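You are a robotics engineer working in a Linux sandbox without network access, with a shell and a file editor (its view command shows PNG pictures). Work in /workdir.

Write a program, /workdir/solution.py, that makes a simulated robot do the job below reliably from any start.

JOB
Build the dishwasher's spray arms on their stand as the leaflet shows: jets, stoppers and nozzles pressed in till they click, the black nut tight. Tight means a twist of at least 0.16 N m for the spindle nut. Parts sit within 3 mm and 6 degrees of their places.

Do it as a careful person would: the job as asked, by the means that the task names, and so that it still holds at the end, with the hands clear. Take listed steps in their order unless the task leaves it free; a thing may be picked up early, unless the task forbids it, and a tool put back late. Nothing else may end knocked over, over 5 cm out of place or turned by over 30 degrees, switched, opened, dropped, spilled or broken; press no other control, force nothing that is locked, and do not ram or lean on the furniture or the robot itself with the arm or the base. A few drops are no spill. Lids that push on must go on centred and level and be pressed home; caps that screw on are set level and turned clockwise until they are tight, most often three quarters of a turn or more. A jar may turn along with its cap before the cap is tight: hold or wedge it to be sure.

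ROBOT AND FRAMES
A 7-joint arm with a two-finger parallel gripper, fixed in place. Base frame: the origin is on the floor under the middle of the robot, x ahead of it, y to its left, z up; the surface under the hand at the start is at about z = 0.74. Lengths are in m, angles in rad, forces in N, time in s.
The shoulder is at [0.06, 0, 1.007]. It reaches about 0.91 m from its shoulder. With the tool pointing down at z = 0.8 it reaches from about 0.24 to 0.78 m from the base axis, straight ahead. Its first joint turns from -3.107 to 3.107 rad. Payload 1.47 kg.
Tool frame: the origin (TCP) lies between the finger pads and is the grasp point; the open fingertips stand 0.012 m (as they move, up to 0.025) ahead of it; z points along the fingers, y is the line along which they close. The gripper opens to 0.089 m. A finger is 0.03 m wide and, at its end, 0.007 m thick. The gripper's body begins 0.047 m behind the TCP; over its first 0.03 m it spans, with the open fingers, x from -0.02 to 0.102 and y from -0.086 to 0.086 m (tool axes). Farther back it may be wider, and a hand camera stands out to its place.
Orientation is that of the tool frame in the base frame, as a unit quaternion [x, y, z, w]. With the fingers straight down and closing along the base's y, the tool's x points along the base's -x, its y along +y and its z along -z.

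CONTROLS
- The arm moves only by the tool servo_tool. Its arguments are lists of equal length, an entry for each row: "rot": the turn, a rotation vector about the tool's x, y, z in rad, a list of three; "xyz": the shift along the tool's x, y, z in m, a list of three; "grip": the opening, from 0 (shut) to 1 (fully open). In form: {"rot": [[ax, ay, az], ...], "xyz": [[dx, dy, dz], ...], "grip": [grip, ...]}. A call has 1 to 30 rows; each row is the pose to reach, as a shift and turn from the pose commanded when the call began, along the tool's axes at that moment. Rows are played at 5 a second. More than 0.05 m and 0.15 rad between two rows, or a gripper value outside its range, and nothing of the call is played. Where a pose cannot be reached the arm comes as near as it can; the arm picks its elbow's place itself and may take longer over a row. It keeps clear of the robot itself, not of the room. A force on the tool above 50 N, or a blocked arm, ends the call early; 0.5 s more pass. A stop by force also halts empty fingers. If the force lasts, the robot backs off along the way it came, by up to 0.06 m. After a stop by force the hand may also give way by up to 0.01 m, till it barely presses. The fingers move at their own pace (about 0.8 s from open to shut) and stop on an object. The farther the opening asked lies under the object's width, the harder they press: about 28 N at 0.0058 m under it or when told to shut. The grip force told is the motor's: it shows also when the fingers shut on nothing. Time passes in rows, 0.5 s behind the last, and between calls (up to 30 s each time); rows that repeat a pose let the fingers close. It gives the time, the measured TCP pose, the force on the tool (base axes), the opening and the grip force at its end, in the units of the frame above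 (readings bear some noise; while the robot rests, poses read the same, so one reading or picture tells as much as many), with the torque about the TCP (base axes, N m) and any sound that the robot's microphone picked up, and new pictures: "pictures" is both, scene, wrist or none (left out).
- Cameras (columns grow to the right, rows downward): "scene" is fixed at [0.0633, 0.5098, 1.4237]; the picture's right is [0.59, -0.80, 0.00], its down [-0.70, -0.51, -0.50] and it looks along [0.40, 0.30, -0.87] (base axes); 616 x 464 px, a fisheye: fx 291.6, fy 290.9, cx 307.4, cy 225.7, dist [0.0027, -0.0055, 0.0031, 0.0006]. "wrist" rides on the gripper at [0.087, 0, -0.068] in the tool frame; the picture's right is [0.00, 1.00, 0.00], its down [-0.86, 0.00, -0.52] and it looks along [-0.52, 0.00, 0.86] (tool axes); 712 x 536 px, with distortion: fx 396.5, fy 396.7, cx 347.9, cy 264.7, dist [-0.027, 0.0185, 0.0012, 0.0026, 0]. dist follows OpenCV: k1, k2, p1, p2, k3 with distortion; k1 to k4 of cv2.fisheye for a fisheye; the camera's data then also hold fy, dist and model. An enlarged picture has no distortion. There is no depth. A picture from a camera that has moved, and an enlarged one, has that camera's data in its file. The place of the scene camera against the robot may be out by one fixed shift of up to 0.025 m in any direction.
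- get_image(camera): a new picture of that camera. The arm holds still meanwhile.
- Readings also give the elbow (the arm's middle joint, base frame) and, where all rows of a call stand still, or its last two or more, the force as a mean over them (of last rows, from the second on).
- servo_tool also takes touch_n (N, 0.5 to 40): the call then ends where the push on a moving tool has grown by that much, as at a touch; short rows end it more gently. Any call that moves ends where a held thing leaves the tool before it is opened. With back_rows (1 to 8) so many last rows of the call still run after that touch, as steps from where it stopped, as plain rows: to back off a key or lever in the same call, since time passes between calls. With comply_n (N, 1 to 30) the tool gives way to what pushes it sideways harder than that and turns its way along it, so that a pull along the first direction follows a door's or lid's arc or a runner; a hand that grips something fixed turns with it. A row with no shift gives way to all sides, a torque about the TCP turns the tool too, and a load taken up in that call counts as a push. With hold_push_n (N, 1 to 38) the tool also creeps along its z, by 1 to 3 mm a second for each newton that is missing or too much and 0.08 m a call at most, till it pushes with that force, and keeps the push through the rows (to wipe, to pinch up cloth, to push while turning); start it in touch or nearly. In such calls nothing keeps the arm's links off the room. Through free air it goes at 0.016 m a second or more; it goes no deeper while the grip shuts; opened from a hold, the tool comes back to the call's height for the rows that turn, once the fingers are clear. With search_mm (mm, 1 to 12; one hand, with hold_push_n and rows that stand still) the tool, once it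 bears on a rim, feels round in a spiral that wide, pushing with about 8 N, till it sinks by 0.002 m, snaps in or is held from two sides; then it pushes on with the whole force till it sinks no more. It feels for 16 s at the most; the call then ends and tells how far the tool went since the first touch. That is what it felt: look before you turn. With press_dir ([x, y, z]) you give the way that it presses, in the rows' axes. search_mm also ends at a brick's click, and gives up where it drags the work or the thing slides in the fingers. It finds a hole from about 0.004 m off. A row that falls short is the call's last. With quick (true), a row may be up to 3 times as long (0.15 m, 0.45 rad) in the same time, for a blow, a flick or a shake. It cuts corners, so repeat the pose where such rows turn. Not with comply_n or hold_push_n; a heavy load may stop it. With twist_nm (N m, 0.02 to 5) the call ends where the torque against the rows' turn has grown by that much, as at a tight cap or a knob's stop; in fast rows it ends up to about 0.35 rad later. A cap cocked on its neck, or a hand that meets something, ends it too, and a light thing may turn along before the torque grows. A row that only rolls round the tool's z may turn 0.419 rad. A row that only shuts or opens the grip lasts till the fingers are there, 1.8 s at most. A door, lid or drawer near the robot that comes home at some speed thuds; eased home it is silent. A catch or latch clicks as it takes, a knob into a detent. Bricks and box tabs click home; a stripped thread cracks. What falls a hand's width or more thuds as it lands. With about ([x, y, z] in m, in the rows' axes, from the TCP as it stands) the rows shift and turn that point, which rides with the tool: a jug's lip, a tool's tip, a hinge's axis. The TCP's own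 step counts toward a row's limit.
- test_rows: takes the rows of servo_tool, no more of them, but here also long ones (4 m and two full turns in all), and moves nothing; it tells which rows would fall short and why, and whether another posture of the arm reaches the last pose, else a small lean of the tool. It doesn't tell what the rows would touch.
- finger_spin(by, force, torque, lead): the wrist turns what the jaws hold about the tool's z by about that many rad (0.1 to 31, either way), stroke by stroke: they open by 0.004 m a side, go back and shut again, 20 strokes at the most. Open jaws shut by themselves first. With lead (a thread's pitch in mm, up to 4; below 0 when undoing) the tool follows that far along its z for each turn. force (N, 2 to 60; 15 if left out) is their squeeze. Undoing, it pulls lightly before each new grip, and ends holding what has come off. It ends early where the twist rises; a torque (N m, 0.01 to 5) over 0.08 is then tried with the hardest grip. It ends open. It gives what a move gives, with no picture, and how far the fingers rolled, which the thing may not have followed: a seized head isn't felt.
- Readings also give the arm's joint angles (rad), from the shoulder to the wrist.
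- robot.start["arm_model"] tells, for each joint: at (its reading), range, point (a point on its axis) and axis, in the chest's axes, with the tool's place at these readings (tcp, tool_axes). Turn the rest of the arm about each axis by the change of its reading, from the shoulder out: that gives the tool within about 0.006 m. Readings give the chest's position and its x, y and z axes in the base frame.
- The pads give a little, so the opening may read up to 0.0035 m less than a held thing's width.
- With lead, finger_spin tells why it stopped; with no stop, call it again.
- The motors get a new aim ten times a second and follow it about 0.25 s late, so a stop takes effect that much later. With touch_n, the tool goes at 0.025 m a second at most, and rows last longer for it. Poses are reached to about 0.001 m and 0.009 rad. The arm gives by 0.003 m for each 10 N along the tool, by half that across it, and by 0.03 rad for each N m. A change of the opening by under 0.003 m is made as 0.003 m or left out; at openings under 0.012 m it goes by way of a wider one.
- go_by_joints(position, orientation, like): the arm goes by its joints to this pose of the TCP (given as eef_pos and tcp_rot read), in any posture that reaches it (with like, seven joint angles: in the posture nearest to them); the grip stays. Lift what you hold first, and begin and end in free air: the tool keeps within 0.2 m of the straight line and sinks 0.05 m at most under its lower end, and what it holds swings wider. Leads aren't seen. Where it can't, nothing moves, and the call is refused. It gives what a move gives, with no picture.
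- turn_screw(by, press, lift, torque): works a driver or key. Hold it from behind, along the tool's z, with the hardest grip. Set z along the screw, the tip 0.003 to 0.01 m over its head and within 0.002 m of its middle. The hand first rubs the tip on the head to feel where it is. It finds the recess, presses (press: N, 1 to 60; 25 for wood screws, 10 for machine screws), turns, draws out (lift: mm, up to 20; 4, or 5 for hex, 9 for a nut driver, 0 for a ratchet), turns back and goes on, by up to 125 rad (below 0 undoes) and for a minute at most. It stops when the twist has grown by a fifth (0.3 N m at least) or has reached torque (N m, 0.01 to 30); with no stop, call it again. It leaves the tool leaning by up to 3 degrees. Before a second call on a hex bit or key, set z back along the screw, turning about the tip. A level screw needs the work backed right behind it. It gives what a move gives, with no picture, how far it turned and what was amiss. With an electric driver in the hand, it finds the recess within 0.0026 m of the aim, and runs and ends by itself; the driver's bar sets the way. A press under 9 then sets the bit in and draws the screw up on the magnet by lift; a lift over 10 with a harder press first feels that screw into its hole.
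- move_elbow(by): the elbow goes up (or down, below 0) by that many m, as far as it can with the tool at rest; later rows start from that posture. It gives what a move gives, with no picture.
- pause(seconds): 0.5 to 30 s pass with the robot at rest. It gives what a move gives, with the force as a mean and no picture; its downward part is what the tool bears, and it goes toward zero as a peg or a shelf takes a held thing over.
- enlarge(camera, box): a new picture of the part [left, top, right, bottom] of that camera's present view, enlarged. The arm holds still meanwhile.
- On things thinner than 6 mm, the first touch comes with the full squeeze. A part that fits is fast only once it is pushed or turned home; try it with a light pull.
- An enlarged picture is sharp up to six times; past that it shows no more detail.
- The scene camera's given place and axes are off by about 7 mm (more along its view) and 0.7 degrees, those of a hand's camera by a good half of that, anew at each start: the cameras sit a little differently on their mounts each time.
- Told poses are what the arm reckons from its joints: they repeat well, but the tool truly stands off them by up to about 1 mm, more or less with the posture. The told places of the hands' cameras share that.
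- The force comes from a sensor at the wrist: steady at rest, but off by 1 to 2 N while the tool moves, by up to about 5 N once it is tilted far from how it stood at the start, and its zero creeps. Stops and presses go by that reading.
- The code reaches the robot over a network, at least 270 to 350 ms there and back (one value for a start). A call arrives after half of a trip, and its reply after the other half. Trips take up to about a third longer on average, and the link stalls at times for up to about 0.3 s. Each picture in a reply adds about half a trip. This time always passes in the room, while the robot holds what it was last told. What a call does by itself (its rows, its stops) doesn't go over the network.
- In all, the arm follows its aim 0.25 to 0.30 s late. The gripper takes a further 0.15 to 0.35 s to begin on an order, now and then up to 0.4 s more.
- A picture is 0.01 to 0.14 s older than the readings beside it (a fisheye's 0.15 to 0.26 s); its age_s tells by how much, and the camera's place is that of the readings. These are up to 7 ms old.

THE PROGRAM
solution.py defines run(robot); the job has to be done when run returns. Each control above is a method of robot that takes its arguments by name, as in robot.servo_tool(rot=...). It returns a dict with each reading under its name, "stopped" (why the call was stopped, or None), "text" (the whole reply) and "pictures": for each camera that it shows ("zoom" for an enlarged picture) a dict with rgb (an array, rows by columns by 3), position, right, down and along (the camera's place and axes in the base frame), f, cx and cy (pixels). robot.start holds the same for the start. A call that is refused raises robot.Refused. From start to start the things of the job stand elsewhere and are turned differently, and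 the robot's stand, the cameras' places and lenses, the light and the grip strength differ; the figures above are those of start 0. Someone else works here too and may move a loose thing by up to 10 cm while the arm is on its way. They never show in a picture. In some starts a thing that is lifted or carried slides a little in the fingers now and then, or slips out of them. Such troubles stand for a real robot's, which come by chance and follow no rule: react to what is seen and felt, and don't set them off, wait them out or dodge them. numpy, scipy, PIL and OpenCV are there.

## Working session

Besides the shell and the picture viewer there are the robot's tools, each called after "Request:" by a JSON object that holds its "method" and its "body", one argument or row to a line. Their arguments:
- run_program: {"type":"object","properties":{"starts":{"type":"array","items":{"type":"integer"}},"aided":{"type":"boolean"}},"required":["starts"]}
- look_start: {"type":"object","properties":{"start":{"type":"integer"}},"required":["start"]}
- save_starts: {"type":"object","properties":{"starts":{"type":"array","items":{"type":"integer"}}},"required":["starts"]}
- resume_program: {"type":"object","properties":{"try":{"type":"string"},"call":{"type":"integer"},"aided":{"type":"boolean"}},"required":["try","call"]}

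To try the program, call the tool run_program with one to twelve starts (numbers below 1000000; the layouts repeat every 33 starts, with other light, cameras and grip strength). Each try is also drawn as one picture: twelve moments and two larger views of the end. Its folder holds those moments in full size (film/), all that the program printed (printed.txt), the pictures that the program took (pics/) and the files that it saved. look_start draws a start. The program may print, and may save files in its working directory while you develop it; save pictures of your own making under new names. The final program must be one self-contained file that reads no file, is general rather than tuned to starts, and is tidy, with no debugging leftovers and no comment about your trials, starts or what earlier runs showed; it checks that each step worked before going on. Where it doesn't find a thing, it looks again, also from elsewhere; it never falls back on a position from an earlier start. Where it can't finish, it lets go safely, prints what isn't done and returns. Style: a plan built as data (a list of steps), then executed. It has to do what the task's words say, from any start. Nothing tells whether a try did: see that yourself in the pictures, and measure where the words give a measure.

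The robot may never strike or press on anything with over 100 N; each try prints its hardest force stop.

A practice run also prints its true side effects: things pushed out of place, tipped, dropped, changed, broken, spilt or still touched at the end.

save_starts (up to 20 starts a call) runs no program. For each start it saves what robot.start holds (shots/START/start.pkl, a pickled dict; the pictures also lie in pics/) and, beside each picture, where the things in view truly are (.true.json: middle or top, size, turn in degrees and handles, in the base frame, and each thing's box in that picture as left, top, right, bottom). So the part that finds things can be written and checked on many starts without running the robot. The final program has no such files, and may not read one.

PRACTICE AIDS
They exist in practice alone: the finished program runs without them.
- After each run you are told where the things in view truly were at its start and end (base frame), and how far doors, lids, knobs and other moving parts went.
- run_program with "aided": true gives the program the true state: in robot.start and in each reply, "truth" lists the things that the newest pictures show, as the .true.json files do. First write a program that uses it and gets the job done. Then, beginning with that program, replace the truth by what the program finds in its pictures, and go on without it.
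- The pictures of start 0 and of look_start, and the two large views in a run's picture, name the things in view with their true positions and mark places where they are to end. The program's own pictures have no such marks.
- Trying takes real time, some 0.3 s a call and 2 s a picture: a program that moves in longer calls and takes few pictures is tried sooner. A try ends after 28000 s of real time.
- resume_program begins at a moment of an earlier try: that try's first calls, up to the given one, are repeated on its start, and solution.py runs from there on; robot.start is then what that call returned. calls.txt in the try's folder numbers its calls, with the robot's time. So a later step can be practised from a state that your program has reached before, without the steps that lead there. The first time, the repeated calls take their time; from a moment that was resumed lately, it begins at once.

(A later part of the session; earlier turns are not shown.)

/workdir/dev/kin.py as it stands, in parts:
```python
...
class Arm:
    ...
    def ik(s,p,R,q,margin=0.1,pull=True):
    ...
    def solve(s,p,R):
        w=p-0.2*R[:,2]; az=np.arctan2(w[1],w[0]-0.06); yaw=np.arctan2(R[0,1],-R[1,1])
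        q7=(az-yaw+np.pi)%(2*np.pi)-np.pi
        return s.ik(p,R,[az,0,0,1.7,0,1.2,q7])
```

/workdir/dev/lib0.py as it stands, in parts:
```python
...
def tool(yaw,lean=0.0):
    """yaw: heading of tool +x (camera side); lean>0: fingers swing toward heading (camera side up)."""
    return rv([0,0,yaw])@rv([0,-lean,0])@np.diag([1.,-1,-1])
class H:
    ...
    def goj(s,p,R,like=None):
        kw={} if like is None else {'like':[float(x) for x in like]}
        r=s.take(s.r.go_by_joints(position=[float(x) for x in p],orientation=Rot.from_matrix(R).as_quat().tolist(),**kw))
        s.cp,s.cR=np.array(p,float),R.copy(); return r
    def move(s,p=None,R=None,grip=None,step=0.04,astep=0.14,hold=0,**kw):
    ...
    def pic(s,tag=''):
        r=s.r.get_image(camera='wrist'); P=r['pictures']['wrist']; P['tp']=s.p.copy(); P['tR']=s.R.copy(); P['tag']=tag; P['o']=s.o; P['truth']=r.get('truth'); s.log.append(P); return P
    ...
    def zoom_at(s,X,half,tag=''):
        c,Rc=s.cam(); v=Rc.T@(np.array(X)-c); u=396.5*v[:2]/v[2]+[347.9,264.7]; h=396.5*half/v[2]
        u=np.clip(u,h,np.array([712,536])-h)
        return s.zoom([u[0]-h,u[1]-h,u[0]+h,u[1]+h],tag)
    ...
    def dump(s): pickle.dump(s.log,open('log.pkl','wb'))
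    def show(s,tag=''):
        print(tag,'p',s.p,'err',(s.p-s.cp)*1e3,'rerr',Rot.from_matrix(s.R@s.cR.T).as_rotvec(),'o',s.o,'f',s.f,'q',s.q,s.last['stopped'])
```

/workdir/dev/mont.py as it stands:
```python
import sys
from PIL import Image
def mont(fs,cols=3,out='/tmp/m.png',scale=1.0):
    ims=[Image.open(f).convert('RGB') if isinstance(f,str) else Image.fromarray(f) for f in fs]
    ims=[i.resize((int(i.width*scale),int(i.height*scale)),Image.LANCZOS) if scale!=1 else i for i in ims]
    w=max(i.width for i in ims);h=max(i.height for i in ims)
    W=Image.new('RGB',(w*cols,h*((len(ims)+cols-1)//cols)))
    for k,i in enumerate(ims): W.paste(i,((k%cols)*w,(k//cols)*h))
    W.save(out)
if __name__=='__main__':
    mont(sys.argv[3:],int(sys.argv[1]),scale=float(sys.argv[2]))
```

View /tmp/m.png

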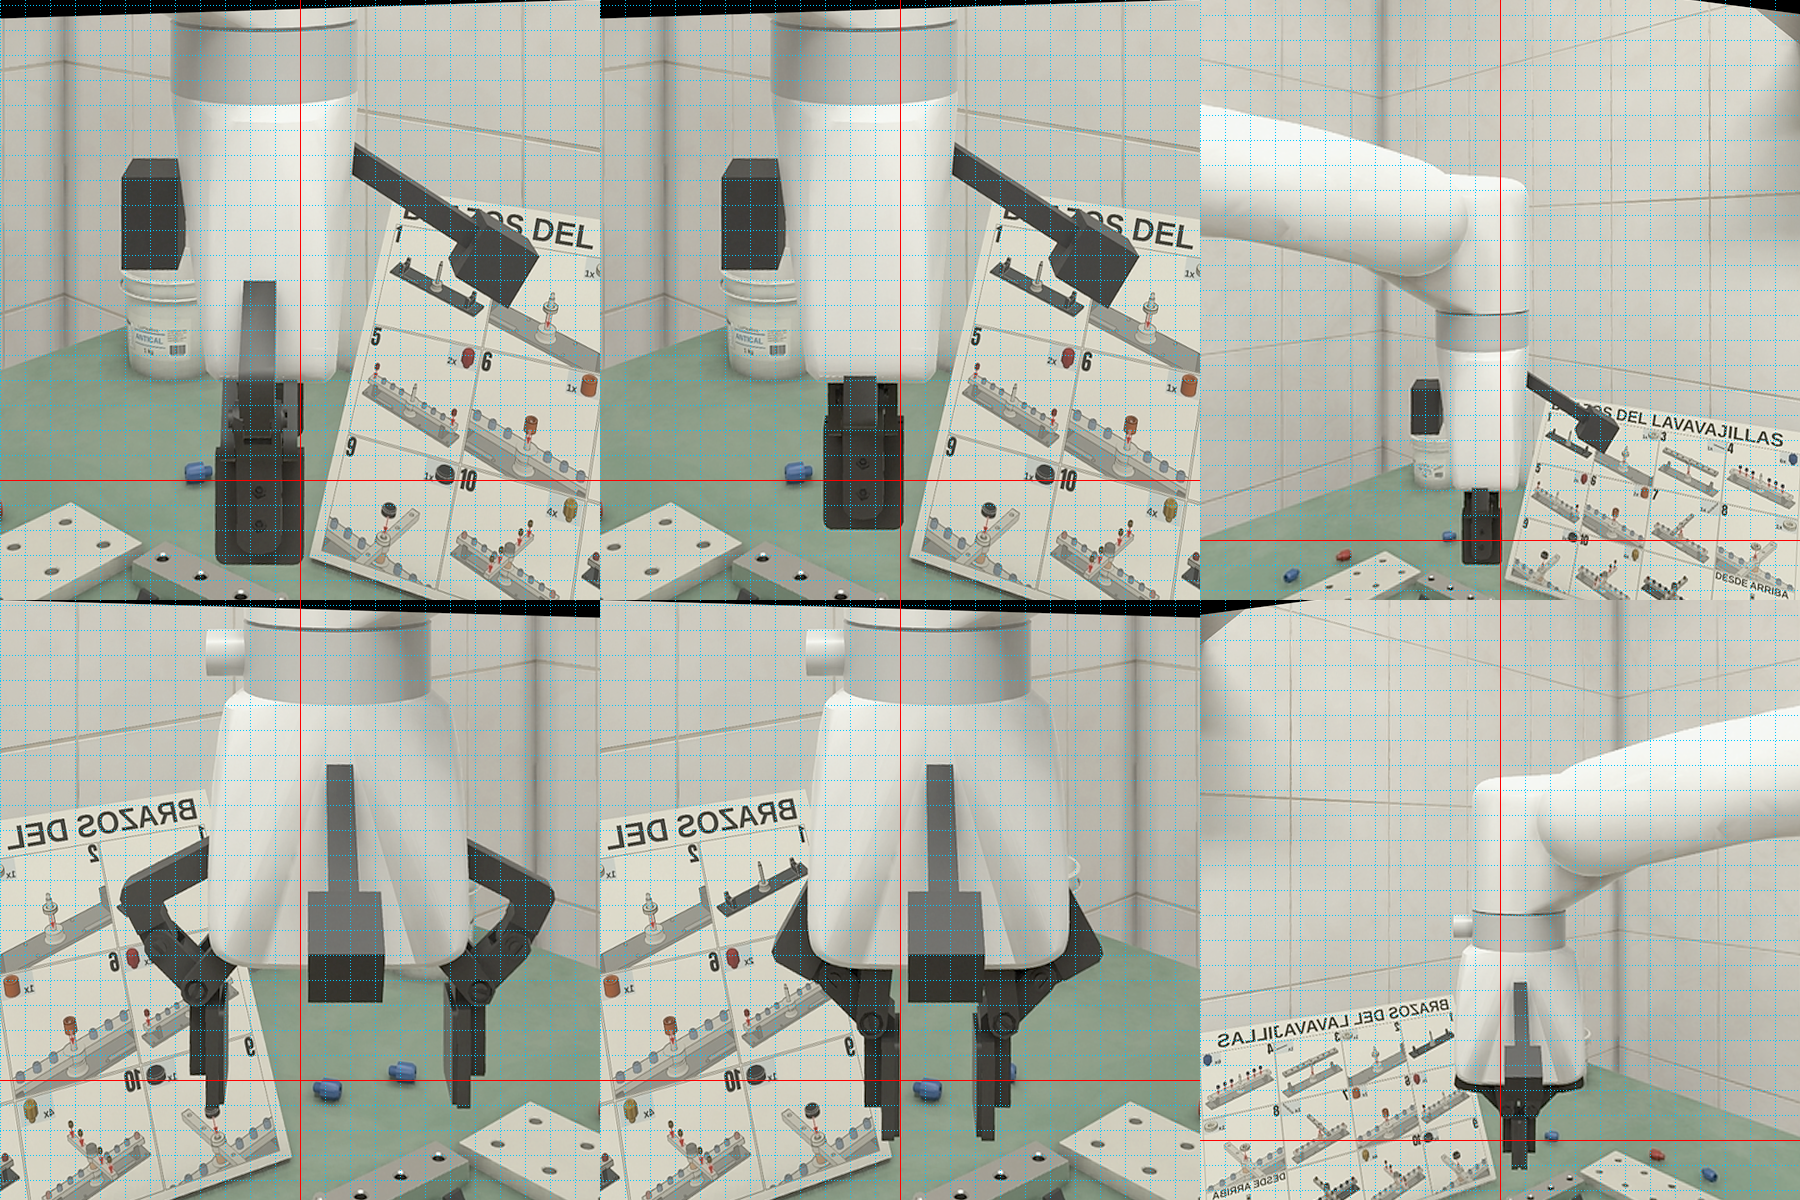

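```bash
cd /workdir/dev; cat > e4h.py <<'E'
class X(H):
    def __init__(s,robot):
        H.__init__(s,robot)
        st=pickle.load(open('/workdir/shots/0/start.pkl','rb')) if 'arm_model' not in robot.start else robot.start
        s.a=Arm(st)
    def go(s,p,R,tag=''):
        q=s.a.solve(np.array(p),R); s.goj(p,R,q); s.show(tag)
    def tr(s,name):
        T=s.r.get_image(camera='scene').get('truth') or []
        print('  TRUTH',[(t['name'],t['centre'],t['yaw'],t['tilt']) for t in T if name in t['name'] and t['centre'][2]>0.76])
    def say(s,tag):
        r=s.last; print(tag,'p',s.p,'o',s.o,'ff',r['finger_force'],'f',s.f,'tq',r['torque'],'|',[l for l in r['text'].split('\n')[6:] if not l.startswith(('joint','chest','elbow','finger_force'))])
S=np.array([0.4522,0.3118,0.0]); EX=np.array([.7071,-.7071,0]); EY=np.array([.7071,.7071,0])
E
cat > e4.py <<'E'
def run(robot):
    h=X(robot)
    R=tool(-np.pi/4,0); p=S+0.2088*EX-0.0425*EY
    h.go(p+[0,0,0.9],R); h.move(p+[0,0,0.80],grip=0.045); h.move(p+[0,0,0.7665],step=0.01,touch_n=5); h.say('down')
    h.move(grip=0.02); h.say('grip'); h.move(p+[0,0,0.92]); h.say('up')
    h.move(S+[0,0,0.92]); h.move(S+[0,0,0.895]); h.pic('ring'); h.zoom_at(S+[0,0,0.865],0.03,'ring')
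    h.move(S+[0,0,0.83],step=0.005,touch_n=6); h.say('ring on')
    h.move(h.cp+[0,0,0.003]); h.move(grip=0.045); h.say('open'); h.move(S+[0,0,0.92]); h.tr('ring')
    yaw=np.radians(-42.5); u=np.array([np.cos(yaw),np.sin(yaw),0]); p=np.array([0.553,0.374,0])-0.001*u+0.04*u
    h.move(p+[0,0,0.92],tool(yaw,0),grip=0.055); h.move(p+[0,0,0.80]); h.move(p+[0,0,0.767],step=0.01,touch_n=5); h.say('down')
    h.move(grip=0.0); h.say('grip'); h.move(p+[0,0,0.78],hold=3); h.say('lift'); h.tr('wash arm'); h.move(p+[0,0,0.91],hold=3); h.say('up'); h.tr('wash arm')
    p=S+0.04*EX
    h.move(p+[0,0,0.91],R); h.move(p+[0,0,0.893]); h.pic('arm'); h.zoom_at(S+[0,0,0.88],0.03,'arm'); h.tr('wash arm')
    h.move(p+[0,0,0.80],step=0.005,touch_n=8); h.say('arm on'); h.tr('wash arm')
    h.move(grip=0.055); h.say('open'); h.move(p+[0,0,0.92]); h.tr(''); h.pic('done')
    h.dump()
E
cat lib0.py kin.py e4h.py e4.py > ../solution.py
```

```text
(no output)
```

Request:
{"method": "run_program", "body": {
  "starts": [0],
  "aided": true
}}

```text
start 0: the program ran to its end; ended at 51 s after 33 calls; force stops 0; side effects: none; picture: runs/009_start0/film.png
truly, at the start (base frame, m): bearing ring middle [0.57, 0.134, 0.744], turned 30.0 degrees; wash arm middle [0.553, 0.374, 0.749], turned 138.0 degrees; spacer middle [0.778, 0.053, 0.753], turned -165.0 degrees; rinse arm middle [0.358, 0.278, 0.748], turned -39.0 degrees; bearing ring middle [0.676, -0.085, 0.744], turned -159.0 degrees; wash jet middle [0.363, 0.656, 0.749], turned 111.0 degrees; wash jet middle [0.424, 0.636, 0.748], turned 148.0 degrees; wash jet middle [0.481, 0.358, 0.748], turned 26.0 degrees; wash jet middle [0.121, 0.415, 0.748], turned 146.0 degrees; wash jet middle [0.4, 0.37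, 0.756], turned -100.0 degrees; wash jet middle [0.419, 0.544, 0.748], turned 75.0 degrees; flush stopper middle [0.208, 0.682, 0.748], turned -154.0 degrees; flush stopper middle [0.383, 0.452, 0.748], turned -178.0 degrees; rinse nozzle middle [0.721, -0.045, 0.747], turned 98.0 degrees; rinse nozzle middle [0.424, 0.099, 0.747], turned -21.0 degrees; rinse nozzle middle [0.73, 0.212, 0.747], turned -33.0 degrees
truly, at the end (base frame, m): wash arm middle [0.453, 0.311, 0.788], turned 135.0 degrees; rinse arm middle [0.358, 0.278, 0.748], turned -39.0 degrees; bearing ring middle [0.676, -0.085, 0.744], turned -159.0 degrees; wash jet middle [0.363, 0.656, 0.749], turned 111.0 degrees; wash jet middle [0.424, 0.636, 0.748], turned 148.0 degrees; wash jet middle [0.481, 0.358, 0.748], turned 26.0 degrees; wash jet middle [0.121, 0.415, 0.748], turned 146.0 degrees; wash jet middle [0.419, 0.544, 0.748], turned 75.0 degrees; flush stopper middle [0.208, 0.682, 0.748], turned -154.0 degrees; flush stopper middle [0.383, 0.452, 0.748], turned -178.0 degrees; rinse nozzle middle [0.721, -0.045, 0.747], turned 98.0 degrees; rinse nozzle middle [0.424, 0.099, 0.747], turned -21.0 degrees; spindle nut middle [0.621, 0.184, 0.75], turned -37.0 degrees; nozzle board middle [0.626, 0.06, 0.747], turned -45.0 degrees; leaflet middle [0.708, 0.527, 0.873], turned -46.0 degrees; jet board middle [0.247, 0.53, 0.747], turned -45.0 degrees
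 p [0.57   0.1341 0.8999] err [ 0.2093 -0.0058 -0.1   ] rerr [0.0004 0.0063 0.0014] o 0.0888 f [-0.1 -0.1  0. ] q [ 0.295  0.26  -0.042  1.911  0.016  0.976  1.03 ] None
down p [0.57   0.1338 0.7666] o 0.0444 ff 0.1 f [ 0.  -0.4 -0.1] tq [0.05, 0.01, 0.0] | []
grip p [0.57   0.1339 0.7668] o 0.0308 ff 28.0 f [ 0.1 -0.3  0.1] tq [0.05, 0.01, 0.0] | ['opening: 0.0308']
up p [0.569  0.1337 0.9206] o 0.0308 ff 28.0 f [ 0.1 -0.2 -0.2] tq [0.02, 0.0, -0.01] | []
ring on p [0.4523 0.3116 0.8302] o 0.0308 ff 27.2 f [-0.1  0.  -0.1] tq [0.0, -0.01, 0.0] | []
open p [0.4522 0.3118 0.8331] o 0.0452 ff 0.1 f [0.1 0.2 0. ] tq [-0.02, 0.0, 0.0] | ['opening: 0.0452']
  TRUTH [('bearing ring', [0.452, 0.312, 0.774], 30.0, 0)]
down p [0.5818 0.3476 0.7664] o 0.0552 ff 0.1 f [ 0.1  0.  -0.2] tq [0.0, 0.01, 0.0] | []
grip p [0.5818 0.3476 0.7668] o 0.036 ff 28.0 f [-0.6 -0.5 -0.1] tq [0.04, 0.0, 0.03] | ['opening: 0.036']
lift p [0.5814 0.3479 0.7797] o 0.036 ff 28.0 f [ 0.2 -0.2 -2.7] tq [-0.03, -0.04, 0.0] | ['opening: 0.036']
  TRUTH [('wash arm', [0.552, 0.374, 0.762], 138.0, 0)]
up p [0.5819 0.3475 0.9097] o 0.036 ff 27.9 f [ 0.  -0.1 -2.5] tq [-0.04, -0.07, 0.0] | ['opening: 0.036']
  TRUTH [('wash arm', [0.553, 0.374, 0.892], 138.0, 0)]
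  TRUTH [('wash arm', [0.453, 0.311, 0.876], 135.0, 0)]
arm on p [0.4811 0.2833 0.8059] o 0.036 ff 28.1 f [-0.5 -0.2 -2.2] tq [-0.03, -0.06, 0.02] | ["stopped in row 19: the force on the tool changed by as much as was asked; the commanded pose now lies on the row's line, as far along as the tool got"]
  TRUTH [('wash arm', [0.453, 0.311, 0.788], 135.0, 0)]
open p [0.4812 0.2834 0.8061] o 0.0547 ff 0.1 f [-0.2 -0.2 -0.3] tq [0.03, -0.03, 0.0] | ['opening: 0.0547']
  TRUTH [('wash arm', [0.453, 0.311, 0.788], 135.0, 0), ('leaflet', [0.708, 0.527, 0.873], -46.0, 0)]
```

```bash
cd /workdir/dev; tail -4 ../runs/009_start0/calls.txt; cat > e5.py <<'E'
def run(robot):
    h=X(robot)
    phi=np.radians(15); yaw=np.radians(-33); a=np.array([np.cos(yaw),np.sin(yaw),0]); C=np.array([0.121,0.415,0.7485])
    R=tool(yaw,-phi); tip=C-0.012*a
    corner=R@[-0.015,0,0.0256]; low=R@[0.015,0,0.0256]
    p=tip+a*(0.0095-corner@a); p[2]=0.7408-low[2]
    h.go(p+[0,0,0.13],R); h.move(p+[0,0,0.04],grip=0.035); h.pic('pre'); h.move(p,step=0.005,touch_n=4); h.say('down'); h.zoom_at(C,0.025,'pre')
    h.move(grip=0.0); h.say('grip'); h.zoom_at(C,0.025,'grip'); h.move(p+[0,0,0.15]); h.say('up')
    tl=R.T@(tip-p); print('tip in tool',tl)
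    R2=tool(np.radians(40),np.pi/2-phi); hole=S+0.09*EX+[0,0,0.797]+[0.0005,-0.0005,0]
    p2=hole-R2@tl
    h.go(p2+[0,0,0.12],R2); h.move(p2+[0,0,0.015]); h.show(); h.pic('ins'); h.zoom_at(hole+[0,0,0.015],0.025,'ins')
    h.move(p2+[0,0,0.002],step=0.005); h.zoom_at(hole+[0,0,0.01],0.025,'ins')
    for k in range(16):
        h.move(p2-[0,0,0.001*k],hold=2); h.say(f'z{k}')
        if h.f[2]>32: break
    h.zoom_at(hole+[0,0,0.01],0.025,'ins')
    h.tr('jet')
    h.move(grip=0.035); h.move(p2+[0,0,0.03]); h.zoom_at(hole+[0,0,0.01],0.025,'ins'); h.tr('jet')
    h.dump()
E
cat lib0.py kin.py e4h.py e5.py > ../solution.py
```

```text
30 48.3 s servo_tool
31 49.8 s servo_tool
32 50.1 s get_image
33 50.6 s get_image
```

Request:
{"method": "resume_program", "body": {
  "try": "009_start0",
  "call": 31,
  "aided": true
}}

```text
start 0: the program crashed; ended at 61 s after 9 calls; force stops 0; side effects: wa jet3 is still touched; picture: runs/010_start0/film.png
truly, at the start (base frame, m): bearing ring middle [0.57, 0.134, 0.744], turned 30.0 degrees; wash arm middle [0.553, 0.374, 0.749], turned 138.0 degrees; spacer middle [0.778, 0.053, 0.753], turned -165.0 degrees; rinse arm middle [0.358, 0.278, 0.748], turned -39.0 degrees; bearing ring middle [0.676, -0.085, 0.744], turned -159.0 degrees; wash jet middle [0.363, 0.656, 0.749], turned 111.0 degrees; wash jet middle [0.424, 0.636, 0.748], turned 148.0 degrees; wash jet middle [0.481, 0.358, 0.748], turned 26.0 degrees; wash jet middle [0.121, 0.415, 0.748], turned 146.0 degrees; wash jet middle [0.4, 0.37, 0.756], turned -100.0 degrees; wash jet middle [0.419, 0.544, 0.748], turned 75.0 degrees; flush stopper middle [0.208, 0.682, 0.748], turned -154.0 degrees; flush stopper middle [0.383, 0.452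, 0.748], turned -178.0 degrees; rinse nozzle middle [0.721, -0.045, 0.747], turned 98.0 degrees; rinse nozzle middle [0.424, 0.099, 0.747], turned -21.0 degrees; rinse nozzle middle [0.73, 0.212, 0.747], turned -33.0 degrees
truly, at the end (base frame, m): wash arm middle [0.453, 0.311, 0.788], turned 135.0 degrees; spacer middle [0.778, 0.053, 0.753], turned -165.0 degrees; rinse arm middle [0.358, 0.278, 0.748], turned -39.0 degrees; bearing ring middle [0.676, -0.085, 0.744], turned -159.0 degrees; wash jet middle [0.363, 0.656, 0.749], turned 111.0 degrees; wash jet middle [0.424, 0.636, 0.748], turned 148.0 degrees; wash jet middle [0.481, 0.358, 0.748], turned 26.0 degrees; wash jet middle [0.12, 0.415, 0.898], turned 0.0 degrees; wash jet middle [0.419, 0.544, 0.748], turned 75.0 degrees; flush stopper middle [0.208, 0.682, 0.748], turned -154.0 degrees; flush stopper middle [0.383, 0.452, 0.748], turned -178.0 degrees; rinse nozzle middle [0.721, -0.045, 0.747], turned 98.0 degrees; rinse nozzle middle [0.765, 0.121, 0.747], turned -88.0 degrees; spindle nut middle [0.621, 0.184, 0.75], turned -37.0 degrees; jet board middle [0.247, 0.53, 0.747], turned -45.0 degrees
 p [0.1362 0.4046 0.8992] err [-0.4116 -0.2617 -0.21  ] rerr [ 0.0019  0.0014 -0.0032] o 0.0547 f [ 0.  -0.2 -0.2] q [ 1.229 -0.147  0.049  2.44   0.365  0.806  1.607] None
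down p [0.1371 0.4047 0.7695] o 0.0349 ff 0.1 f [-0.2 -0.3 -0.1] tq [0.04, -0.02, -0.04] | []
grip p [0.137  0.4046 0.7697] o 0.0168 ff 28.9 f [-0.2 -0.3 -0.1] tq [0.05, -0.02, -0.03] | ['opening: 0.0168']
up p [0.1365 0.4039 0.9196] o 0.0168 ff 28.1 f [-0.3  0.  -0.3] tq [0.01, -0.02, -0.03] | []
tip in tool [-0.0242 -0.      0.0281]
Traceback (most recent call last):
  File "solution.py", line 102, in run
    h.go(p2+[0,0,0.12],R2); h.move(p2+[0,0,0.015]); h.show(); h.pic('ins'); h.zoom_at(hole+[0,0,0.015],0.025,'ins')
    ~~~~^^^^^^^^^^^^^^^^^^
  File "solution.py", line 84, in go
    q=s.a.solve(np.array(p),R); s.goj(p,R,q); s.show(tag)
                                ~~~~~^^^^^^^
  File "solution.py", line 20, in goj
    r=s.take(s.r.go_by_joints(position=[float(x) for x in p],orientation=Rot.from_matrix(R).as_quat().tolist(),**kw))
             ~~~~~~~~~~~~~~~~^^^^^^^^^^^^^^^^^^^^^^^^^^^^^^^^^^^^^^^^^^^^^^^^^^^^^^^^^^^^^^^^^^^^^^^^^^^^^^^^^^^^^^^
Refused: it found no way there; nothing moved
```

```bash
cd /workdir/dev; cat > t5.py <<'E'
exec(open('lib0.py').read()); exec(open('kin.py').read())
st=pickle.load(open('../shots/0/start.pkl','rb')); a=Arm(st)
np.set_printoptions(precision=2)
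for lean,z in ((75,0.825),(75,0.94),(60,0.825)):
  for r in (0.42,0.5,0.6):
    for d in (0,15,30,45,60,90):
        R=tool(np.radians(d),np.radians(lean)); p=np.array([.06+r,0,z]); sol=[]
        for seed in ([0,.5,0,2.6,0,-1,0],[0,.3,0,2.4,1.5,1.2,-2.5],[0,.3,0,2.4,-1,-1.2,0.5],[0,.3,0,2.4,2.6,1.2,-2.8]):
            q=a.ik(p,R,seed,margin=0.03)
            if q is not None and all(np.abs(q-s).max()>.2 for s in sol): sol.append(q)
        print(lean,z,r,d,*sol)
E
python3 t5.py
```

```text
75 0.825 0.42 0
75 0.825 0.42 15
75 0.825 0.42 30 [-0.53  0.82 -0.    2.64 -1.01 -1.47 -0.28] [-0.41  0.19 -0.    2.77  2.15  1.21 -2.99]
75 0.825 0.42 45 [-0.65  0.83 -0.    2.42 -1.41 -1.33 -0.11] [-0.51  0.28 -0.    2.62  1.77  1.25 -2.9 ]
75 0.825 0.42 60 [-0.65  0.9  -0.    2.14 -1.72 -1.33  0.11] [-0.55  0.38 -0.    2.44  1.46  1.33 -2.81]
75 0.825 0.42 90 [-0.52  1.13  0.    1.51 -2.15 -1.57  0.43] [-0.52  0.61 -0.    2.02  1.    1.58 -2.7 ]
75 0.825 0.5 0 [-0.    0.83 -0.    2.56 -0.   -1.56 -0.  ]
75 0.825 0.5 15 [-0.23  0.83 -0.    2.52 -0.48 -1.49 -0.1 ] [-0.17  0.28 -0.    2.61  2.67  1.08 -3.02]
75 0.825 0.5 30 [-0.42  0.84 -0.    2.39 -0.93 -1.36 -0.07] [-0.3   0.33 -0.    2.52  2.23  1.12 -2.91]
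75 0.825 0.5 45 [-0.52  0.9  -0.    2.14 -1.34 -1.29  0.1 ] [-0.4   0.41 -0.    2.38  1.85  1.2  -2.8 ]
75 0.825 0.5 60 [-0.54  1.01 -0.    1.81 -1.67 -1.33  0.33] [-0.45  0.52 -0.    2.2   1.53  1.3  -2.7 ]
75 0.825 0.5 90 [-0.45  0.78 -0.    1.72  1.06  1.62 -2.57]
75 0.825 0.6 0 [-0.    0.87 -0.    2.25 -0.   -1.29  0.  ]
75 0.825 0.6 15 [-0.19  0.88 -0.    2.2  -0.46 -1.25  0.03] [-0.11  0.47 -0.    2.26  2.69  0.93 -2.96]
75 0.825 0.6 30 [-0.35  0.94  0.    2.02 -0.92 -1.19  0.15] [-0.22  0.52 -0.    2.18  2.26  1.01 -2.8 ]
75 0.825 0.6 45 [-0.43  1.05  0.    1.69 -1.35 -1.19  0.4 ] [-0.3   0.6  -0.    2.05  1.88  1.12 -2.66]
75 0.825 0.6 60 [-0.44  1.25  0.    1.21 -1.68 -1.32  0.71] [-0.36  0.71 -0.    1.85  1.56  1.27 -2.54]
75 0.825 0.6 90 [-0.39  1.05 -0.    1.23  1.12  1.68 -2.36]
75 0.94 0.42 0 [-0.    0.24 -0.    3.01 -0.   -1.41  0.  ]
75 0.94 0.42 15 [-0.36  0.26 -0.    2.95 -0.62 -1.36 -0.04] [-0.15 -0.41  0.    2.89  2.52  0.73 -2.77]
75 0.94 0.42 30 [-0.59  0.32 -0.    2.76 -1.13 -1.29  0.05] [-0.35 -0.31 -0.    2.84  2.02  0.97 -2.58]
75 0.94 0.42 45 [-0.66  0.43 -0.    2.51 -1.5  -1.29  0.21] [-0.5  -0.15 -0.    2.7   1.66  1.19 -2.53]
75 0.94 0.42 60 [-0.64  0.56 -0.    2.22 -1.78 -1.37  0.37] [-0.56  0.02 -0.    2.51  1.39  1.38 -2.52]
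75 0.94 0.42 90 [-0.53  0.35 -0.    2.06  1.    1.71 -2.52]
75 0.94 0.5 0 [-0.    0.33 -0.    2.75 -0.   -1.25  0.  ]
75 0.94 0.5 15 [-0.27  0.35 -0.    2.69 -0.55 -1.22  0.05] [-0.12 -0.11  0.    2.62  2.58  0.74 -2.81]
75 0.94 0.5 30 [-0.46  0.43 -0.    2.5  -1.04 -1.2   0.19] [-0.26 -0.05 -0.    2.58  2.11  0.92 -2.6 ]
75 0.94 0.5 45 [-0.54  0.56  0.    2.22 -1.43 -1.24  0.37] [-0.38  0.07 -0.    2.45  1.74  1.13 -2.5 ]
75 0.94 0.5 60 [-0.54  0.71  0.    1.89 -1.72 -1.35  0.56] [-0.45  0.21 -0.    2.26  1.46  1.32 -2.45]
75 0.94 0.5 90 [-0.46  0.54 -0.    1.77  1.06  1.72 -2.41]
75 0.94 0.6 0 [-0.    0.48 -0.    2.41 -0.   -1.06  0.  ]
75 0.94 0.6 15 [-0.22  0.51  0.    2.34 -0.54 -1.05  0.15] [-0.08  0.18 -0.    2.27  2.59  0.67 -2.79]
75 0.94 0.6 30 [-0.37  0.61  0.    2.12 -1.03 -1.07  0.37] [-0.19  0.23 -0.    2.23  2.14  0.85 -2.55]
75 0.94 0.6 45 [-0.44  0.76  0.    1.78 -1.44 -1.16  0.62] [-0.29  0.32 -0.    2.11  1.78  1.05 -2.42]
75 0.94 0.6 60 [-0.44  0.98  0.    1.32 -1.72 -1.33  0.87] [-0.36  0.46 -0.    1.91  1.5   1.27 -2.34]
75 0.94 0.6 90 [-0.4   0.84 -0.    1.29  1.13  1.75 -2.22]
60 0.825 0.42 0 [-0.    0.53 -0.    2.9  -0.   -1.34 -0.  ]
60 0.825 0.42 15 [-0.3   0.53 -0.    2.87 -0.51 -1.26 -0.14] [-0.12 -0.02 -0.    2.78  2.61  0.7  -2.92]
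60 0.825 0.42 30 [-0.54  0.53 -0.    2.73 -1.01 -1.11 -0.12] [-0.25  0.03 -0.    2.73  2.14  0.8  -2.77]
60 0.825 0.42 45 [-0.63  0.6  -0.    2.49 -1.46 -1.04  0.07] [-0.37  0.11 -0.    2.63  1.73  0.93 -2.68]
60 0.825 0.42 60 [-0.63  0.7  -0.    2.2  -1.81 -1.09  0.28] [-0.43  0.21 -0.    2.49  1.41  1.06 -2.63]
60 0.825 0.42 90 [-0.49  0.95 -0.    1.62 -2.25 -1.37  0.51] [-0.44  0.44 -0.    2.13  0.93  1.35 -2.61]
60 0.825 0.5 0 [-0.    0.55 -0.    2.67 -0.   -1.12  0.  ]
60 0.825 0.5 15 [-0.24  0.56 -0.    2.62 -0.5  -1.08 -0.02] [-0.08  0.18 -0.    2.5   2.62  0.63 -2.89]
60 0.825 0.5 30 [-0.43  0.6  -0.    2.46 -0.99 -1.    0.08] [-0.18  0.22 -0.    2.47  2.15  0.74 -2.7 ]
60 0.825 0.5 45 [-0.52  0.7  -0.    2.19 -1.45 -1.    0.29] [-0.28  0.28 -0.    2.38  1.75  0.88 -2.59]
60 0.825 0.5 60 [-0.52  0.83  0.    1.86 -1.81 -1.1   0.51] [-0.35  0.38 -0.    2.24  1.43  1.04 -2.53]
60 0.825 0.5 90 [-0.41  1.2  -0.    1.07 -2.22 -1.51  0.78] [-0.38  0.62 -0.    1.83  0.96  1.39 -2.5 ]
60 0.825 0.6 0 [-0.    0.65 -0.    2.34 -0.   -0.89  0.  ]
60 0.825 0.6 15 [-0.2   0.67  0.    2.27 -0.53 -0.87  0.11] [-0.05  0.42 -0.    2.13  2.57  0.51 -2.79]
60 0.825 0.6 30 [-0.36  0.75  0.    2.06 -1.07 -0.86  0.33] [-0.13  0.45 -0.    2.12  2.09  0.65 -2.57]
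60 0.825 0.6 45 [-0.42  0.89  0.    1.71 -1.56 -0.94  0.63] [-0.22  0.51 -0.    2.04  1.71  0.83 -2.44]
60 0.825 0.6 60 [-0.42  1.1   0.    1.26 -1.9  -1.14  0.89] [-0.28  0.6  -0.    1.88  1.4   1.02 -2.37]
60 0.825 0.6 90 [-0.33  0.89 -0.    1.36  0.97  1.47 -2.32]
```

```bash
cd /workdir/dev; cat > e6.py <<'E'
def run(robot):
    h=X(robot); np.set_printoptions(precision=2)
    home=lambda: h.go([0.40,0.15,1.0],tool(0.4,0))
    home()
    hole=S+0.09*EX; az=np.arctan2(hole[1],hole[0]-.06); print('az',az)
    for z in (0.94,0.84):
      for d,seed in ((0,[0,.5,0,2.6,0,-1,0]),(15,[0,.5,0,2.6,0,-1,0]),(45,[0,.3,0,2.4,-1,-1.2,0.5]),(45,[0,.3,0,2.4,1.5,1.2,-2.5]),(30,[0,.3,0,2.4,2.1,1.2,-2.5]),(-45,[0,.3,0,2.4,-1.5,1.2,2.5])):
        R=tool(az+np.radians(d),np.radians(75)); p=hole+[0,0,z+(0.05 if d<0 else 0)]; seed=np.array(seed,float); seed[0]+=az
        q=h.a.ik(p,R,seed,margin=0.03)
        try:
            t=h.last['t']; h.goj(p,R,q); print(z,d,'ok',q,h.q,h.last['t']-t,h.last['stopped'])
            for dz in (-.02,.02):
                h.move(h.cp+[0,0,dz]); print('      ',h.q,(h.p-h.cp)*1e3)
        except robot.Refused as e:
            print(z,d,'refused',q)
            r=robot.test_rows(rot=[Rot.from_matrix(h.cR.T@R).as_rotvec().tolist()],xyz=[(h.cR.T@(p-h.cp)).tolist()],grip=[0.5]); print('   ',r['text'])
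            continue
        try: home()
        except robot.Refused as e: print('home refused'); h.move(h.cp+[0,0,0.1]); home()
E
cat lib0.py kin.py e4h.py e6.py > ../solution.py
```

```text
(no output)
```

Request:
{"method": "resume_program", "body": {
  "try": "009_start0",
  "call": 31
}}

```text
start 0: the program ran to its end; ended at 173 s after 49 calls; force stops 0; side effects: none; picture: runs/011_start0/film.png
truly, at the start (base frame, m): bearing ring middle [0.57, 0.134, 0.744], turned 30.0 degrees; wash arm middle [0.553, 0.374, 0.749], turned 138.0 degrees; spacer middle [0.778, 0.053, 0.753], turned -165.0 degrees; rinse arm middle [0.358, 0.278, 0.748], turned -39.0 degrees; bearing ring middle [0.676, -0.085, 0.744], turned -159.0 degrees; wash jet middle [0.363, 0.656, 0.749], turned 111.0 degrees; wash jet middle [0.424, 0.636, 0.748], turned 148.0 degrees; wash jet middle [0.481, 0.358, 0.748], turned 26.0 degrees; wash jet middle [0.121, 0.415, 0.748], turned 146.0 degrees; wash jet middle [0.4, 0.37, 0.756], turned -100.0 degrees; wash jet middle [0.419, 0.544, 0.748], turned 75.0 degrees; flush stopper middle [0.208, 0.682, 0.748], turned -154.0 degrees; flush stopper middle [0.383, 0.452, 0.748], turned -178.0 degrees; rinse nozzle middle [0.721, -0.045, 0.747], turned 98.0 degrees; rinse nozzle middle [0.424, 0.099, 0.747], turned -21.0 degrees; rinse nozzle middle [0.73, 0.212, 0.747], turned -33.0 degrees
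truly, at the end (base frame, m): wash arm middle [0.453, 0.311, 0.788], turned 135.0 degrees; spacer middle [0.778, 0.053, 0.753], turned -165.0 degrees; rinse arm middle [0.358, 0.278, 0.748], turned -39.0 degrees; wash jet middle [0.363, 0.656, 0.749], turned 111.0 degrees; wash jet middle [0.424, 0.636, 0.748], turned 148.0 degrees; wash jet middle [0.481, 0.358, 0.748], turned 26.0 degrees; wash jet middle [0.121, 0.415, 0.748], turned 146.0 degrees; wash jet middle [0.419, 0.544, 0.748], turned 75.0 degrees; flush stopper middle [0.208, 0.682, 0.748], turned -154.0 degrees; flush stopper middle [0.383, 0.452, 0.748], turned -178.0 degrees; rinse nozzle middle [0.721, -0.045, 0.747], turned 98.0 degrees; rinse nozzle middle [0.424, 0.099, 0.747], turned -21.0 degrees; rinse nozzle middle [0.765, 0.121, 0.747], turned -88.0 degrees; spindle nut middle [0.621, 0.184, 0.75], turned -37.0 degrees; nozzle board middle [0.626, 0.06, 0.747], turned -45.0 degrees
 ] err [-0.3  0.5 -0.3] rerr [-0.  0.  0.] o 0.0547 f [-0.2 -0.4 -0.2] q [ 0.42 -0.35  0.    2.3  -0.    1.2   0.02] None
0.84 0 ok [ 0.5   0.77 -0.    2.54 -0.   -1.48  0.  ] [ 0.51  0.77 -0.01  2.54  0.   -1.48  0.01] 4.099999999999994 None
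       [ 0.5   0.85 -0.01  2.5   0.   -1.51  0.  ] [-0.24  0.44  0.4 ]
       [ 0.5   0.77 -0.01  2.54  0.   -1.48  0.  ] [-0.54 -0.16  0.2 ]
 p [0.4  0.15 1.  ] err [-0.4  0.   0.4] rerr [ 0. -0. -0.] o 0.0547 f [-0.1 -0.4 -0.2] q [ 0.38 -0.36  0.03  2.3   0.01  1.19  0.01] None
0.84 15 ok [ 0.27  0.77 -0.    2.5  -0.48 -1.42 -0.06] [ 0.26  0.77  0.02  2.5  -0.48 -1.41 -0.07] 4.0 None
       [ 0.26  0.84  0.02  2.46 -0.47 -1.45 -0.09] [-0.54  0.14  0.4 ]
       [ 0.25  0.77  0.02  2.5  -0.48 -1.41 -0.08] [-0.34 -0.06  0.4 ]
 p [0.4  0.15 1.  ] err [-0.5 -0.1 -0.1] rerr [-0. -0. -0.] o 0.0547 f [ 0.  -0.3 -0.2] q [ 0.4  -0.35  0.02  2.3   0.    1.19  0.01] None
0.84 45 ok [-0.    0.87 -0.    2.09 -1.34 -1.27  0.18] [-0.03  0.87  0.03  2.09 -1.35 -1.25  0.18] 3.799999999999983 None
       [-0.03  0.94  0.03  2.06 -1.34 -1.25  0.14] [0.16 0.54 0.4 ]
       [-0.04  0.87  0.03  2.09 -1.35 -1.24  0.18] [-0.54  0.14 -0.4 ]
 p [0.4  0.15 1.  ] err [ 0.   0.  -0.3] rerr [-0. -0. -0.] o 0.0547 f [-0.1 -0.3 -0.3] q [ 0.41 -0.35  0.01  2.3   0.    1.2   0.01] None
0.84 45 ok [ 0.13  0.4  -0.    2.34  1.85  1.17 -2.74] [ 0.13  0.4  -0.01  2.34  1.85  1.18 -2.74] 4.100000000000023 None
       [ 0.13  0.46 -0.01  2.32  1.86  1.19 -2.78] [0.16 0.04 0.5 ]
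       [ 0.13  0.4  -0.01  2.34  1.85  1.18 -2.74] [-0.64  0.44 -0.4 ]
 p [0.4  0.15 1.  ] err [ 0.6 -0.2  0.3] rerr [0. 0. 0.] o 0.0547 f [-0.4 -0.2 -0.3] q [ 0.41 -0.35  0.    2.29  0.    1.2   0.01] None
0.84 30 ok [ 0.22  0.31 -0.    2.48  2.23  1.08 -2.86] [ 0.23  0.31 -0.01  2.48  2.23  1.08 -2.85] 4.300000000000011 None
       [ 0.23  0.38 -0.01  2.46  2.24  1.11 -2.89] [ 0.56 -0.36  0.2 ]
       [ 0.23  0.31 -0.01  2.48  2.23  1.08 -2.85] [-0.84 -0.26 -0.3 ]
 p [0.4  0.15 1.  ] err [ 0.  -0.2  0.6] rerr [ 0.  0. -0.] o 0.0547 f [-0.4 -0.2 -0.4] q [ 0.41 -0.35  0.01  2.29  0.    1.2   0.01] None
0.84 -45 ok [ 0.87  0.25  0.    2.37 -1.81  1.14  2.62] [ 0.81  0.26  0.06  2.37 -1.81  1.16  2.62] 4.0 None
       [ 0.81  0.31  0.06  2.36 -1.83  1.17  2.67] [0.66 0.24 0.1 ]
       [ 0.81  0.25  0.06  2.38 -1.81  1.16  2.62] [-0.24 -0.66 -0.3 ]
 p [0.4  0.15 1.  ] err [ 0.4 -0.1  0.4] rerr [-0.  0.  0.] o 0.0547 f [-0.4 -0.5 -0.4] q [ 0.42 -0.35 -0.01  2.29 -0.01  1.2   0.02] None
```

```bash
cd /workdir/dev; python3 - <<'E'
s=open('e5.py').read()
s=s.replace("np.radians(40)","np.radians(73)").replace("h.go(p2+[0,0,0.12],R2);","h.go([0.40,0.15,1.0],tool(0.4,0)); h.goj(p2+[0,0,0.08],R2,h.a.ik(p2+[0,0,0.08],R2,[0.13,0.4,0,2.34,1.85,1.17,-2.74]));")
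open('e5.py','w').write(s)
E
cat lib0.py kin.py e4h.py e5.py > ../solution.py
```

```text
(no output)
```

Request:
{"method": "resume_program", "body": {
  "try": "009_start0",
  "call": 31,
  "aided": true
}}

```text
start 0: the program ran to its end; ended at 101 s after 37 calls; force stops 0; side effects: none; picture: runs/012_start0/film.png
truly, at the start (base frame, m): bearing ring middle [0.57, 0.134, 0.744], turned 30.0 degrees; wash arm middle [0.553, 0.374, 0.749], turned 138.0 degrees; spacer middle [0.778, 0.053, 0.753], turned -165.0 degrees; rinse arm middle [0.358, 0.278, 0.748], turned -39.0 degrees; bearing ring middle [0.676, -0.085, 0.744], turned -159.0 degrees; wash jet middle [0.363, 0.656, 0.749], turned 111.0 degrees; wash jet middle [0.424, 0.636, 0.748], turned 148.0 degrees; wash jet middle [0.481, 0.358, 0.748], turned 26.0 degrees; wash jet middle [0.121, 0.415, 0.748], turned 146.0 degrees; wash jet middle [0.4, 0.37, 0.756], turned -100.0 degrees; wash jet middle [0.419, 0.544, 0.748], turned 75.0 degrees; flush stopper middle [0.208, 0.682, 0.748], turned -154.0 degrees; flush stopper middle [0.383, 0.452, 0.748], turned -178.0 degrees; rinse nozzle middle [0.721, -0.045, 0.747], turned 98.0 degrees; rinse nozzle middle [0.424, 0.099, 0.747], turned -21.0 degrees; rinse nozzle middle [0.73, 0.212, 0.747], turned -33.0 degrees
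truly, at the end (base frame, m): wash arm middle [0.453, 0.311, 0.788], turned 135.0 degrees; spacer middle [0.778, 0.053, 0.753], turned -165.0 degrees; rinse arm middle [0.358, 0.278, 0.748], turned -39.0 degrees; bearing ring middle [0.676, -0.085, 0.744], turned -159.0 degrees; wash jet middle [0.363, 0.656, 0.749], turned 111.0 degrees; wash jet middle [0.424, 0.636, 0.748], turned 148.0 degrees; wash jet middle [0.481, 0.358, 0.748], turned 26.0 degrees; wash jet middle [0.517, 0.248, 0.801], turned -105.0 degrees; wash jet middle [0.419, 0.544, 0.748], turned 75.0 degrees; flush stopper middle [0.208, 0.682, 0.748], turned -154.0 degrees; flush stopper middle [0.383, 0.452, 0.748], turned -178.0 degrees; rinse nozzle middle [0.721, -0.045, 0.747], turned 98.0 degrees; rinse nozzle middle [0.424, 0.099, 0.747], turned -21.0 degrees; rinse nozzle middle [0.73, 0.212, 0.747], turned -33.0 degrees; rinse nozzle middle [0.765, 0.121, 0.747], turned -88.0 degrees; spindle nut middle [0.621, 0.184, 0.75], turned -37.0 degrees
[-0.1 -0.1  0. ] tq [0.02, -0.02, -0.03] | []
grip p [0.1369 0.4044 0.7695] o 0.0168 ff 28.0 f [-0.2 -0.1  0.2] tq [0.01, -0.03, -0.04] | ['opening: 0.0168']
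up p [0.1364 0.4043 0.9191] o 0.0168 ff 27.8 f [-0.3  0.1 -0.4] tq [0.0, -0.02, -0.03] | []
tip in tool [-0.0242 -0.      0.0281]
 p [0.3997 0.1499 0.9999] err [-0.3 -0.1 -0.1] rerr [-0.0004  0.002  -0.0013] o 0.0168 f [ 0.   0.  -0.1] q [ 0.421 -0.351 -0.005  2.295 -0.002  1.199  0.019] None
 p [0.5109 0.2278 0.8428] err [0.6745 0.1353 0.1853] rerr [ 0.0061 -0.0014  0.0012] o 0.0168 f [ 0.  -0.3 -0.3] q [ 0.07   0.377  0.     2.372  1.812  1.196 -2.747] None
z0 p [0.5101 0.2273 0.8277] o 0.0168 ff 28.2 f [-0.2 -0.3 -0.3] tq [-0.02, -0.07, 0.0] | ['opening: 0.0168']
z1 p [0.5101 0.2274 0.8266] o 0.0168 ff 27.9 f [-0.2 -0.4 -0.2] tq [-0.03, -0.06, 0.0] | ['opening: 0.0168']
z2 p [0.5102 0.2275 0.8256] o 0.0168 ff 28.0 f [-0.3 -0.4 -0.3] tq [-0.02, -0.07, 0.0] | ['opening: 0.0168']
z3 p [0.5103 0.2273 0.8247] o 0.0168 ff 28.5 f [-0.3 -0.4 -0.2] tq [-0.03, -0.07, 0.0] | ['opening: 0.0168']
z4 p [0.5102 0.2274 0.8238] o 0.0168 ff 28.0 f [-0.3 -0.2 -0.2] tq [-0.03, -0.07, -0.02] | ['opening: 0.0168']
z5 p [0.5101 0.2274 0.8228] o 0.0168 ff 28.2 f [-0.2 -0.2 -0.1] tq [-0.04, -0.06, 0.0] | ['opening: 0.0168']
z6 p [0.5102 0.2275 0.8218] o 0.0168 ff 27.9 f [-0.1 -0.2 -0.3] tq [-0.02, -0.06, 0.01] | ['opening: 0.0168']
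z7 p [0.5103 0.2273 0.8211] o 0.0168 ff 28.2 f [-0.4 -0.1  2.2] tq [0.04, -0.08, 0.01] | ['opening: 0.0168']
z8 p [0.5105 0.2273 0.821 ] o 0.0168 ff 28.1 f [-1.3 -0.7  4.6] tq [0.06, -0.06, 0.04] | ['opening: 0.0168']
z9 p [0.5107 0.2272 0.8209] o 0.0168 ff 27.8 f [-2.1 -1.1  6.9] tq [0.08, -0.05, 0.05] | ['opening: 0.0168']
z10 p [0.5107 0.2273 0.8209] o 0.0168 ff 28.0 f [-2.5 -2.2  8.9] tq [0.11, -0.05, 0.04] | ['opening: 0.0168']
z11 p [0.5108 0.2273 0.8208] o 0.0168 ff 27.9 f [-3.8 -1.9 11. ] tq [0.17, -0.03, 0.07] | ['opening: 0.0168']
z12 p [0.5108 0.2274 0.8207] o 0.0168 ff 28.0 f [-3.8 -2.9 13. ] tq [0.19, -0.05, 0.09] | ['opening: 0.0168']
z13 p [0.5108 0.2275 0.8206] o 0.0168 ff 27.6 f [-3.8 -2.8 13. ] tq [0.18, -0.05, 0.08] | ['opening: 0.0168']
z14 p [0.511  0.2278 0.8202] o 0.0168 ff 27.4 f [-5.2 -2.6 15.2] tq [0.23, -0.04, 0.1] | ['opening: 0.0168']
z15 p [0.5109 0.2277 0.8194] o 0.0168 ff 28.2 f [-6.1 -3.3 15.6] tq [0.3, -0.1, 0.1] | ['opening: 0.0168', 'heard: snap']
  TRUTH [('wash jet', [0.517, 0.248, 0.801], -105.0, 1)]
  TRUTH [('wash jet', [0.517, 0.248, 0.801], -105.0, 0)]
```

```bash
cd /workdir; d=$(ls -d runs/* | tail -1); python3 dev/mont.py 4 0.65 $(ls $d/pics/*.png | tail -n 9)
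```

```text
(no output)
```

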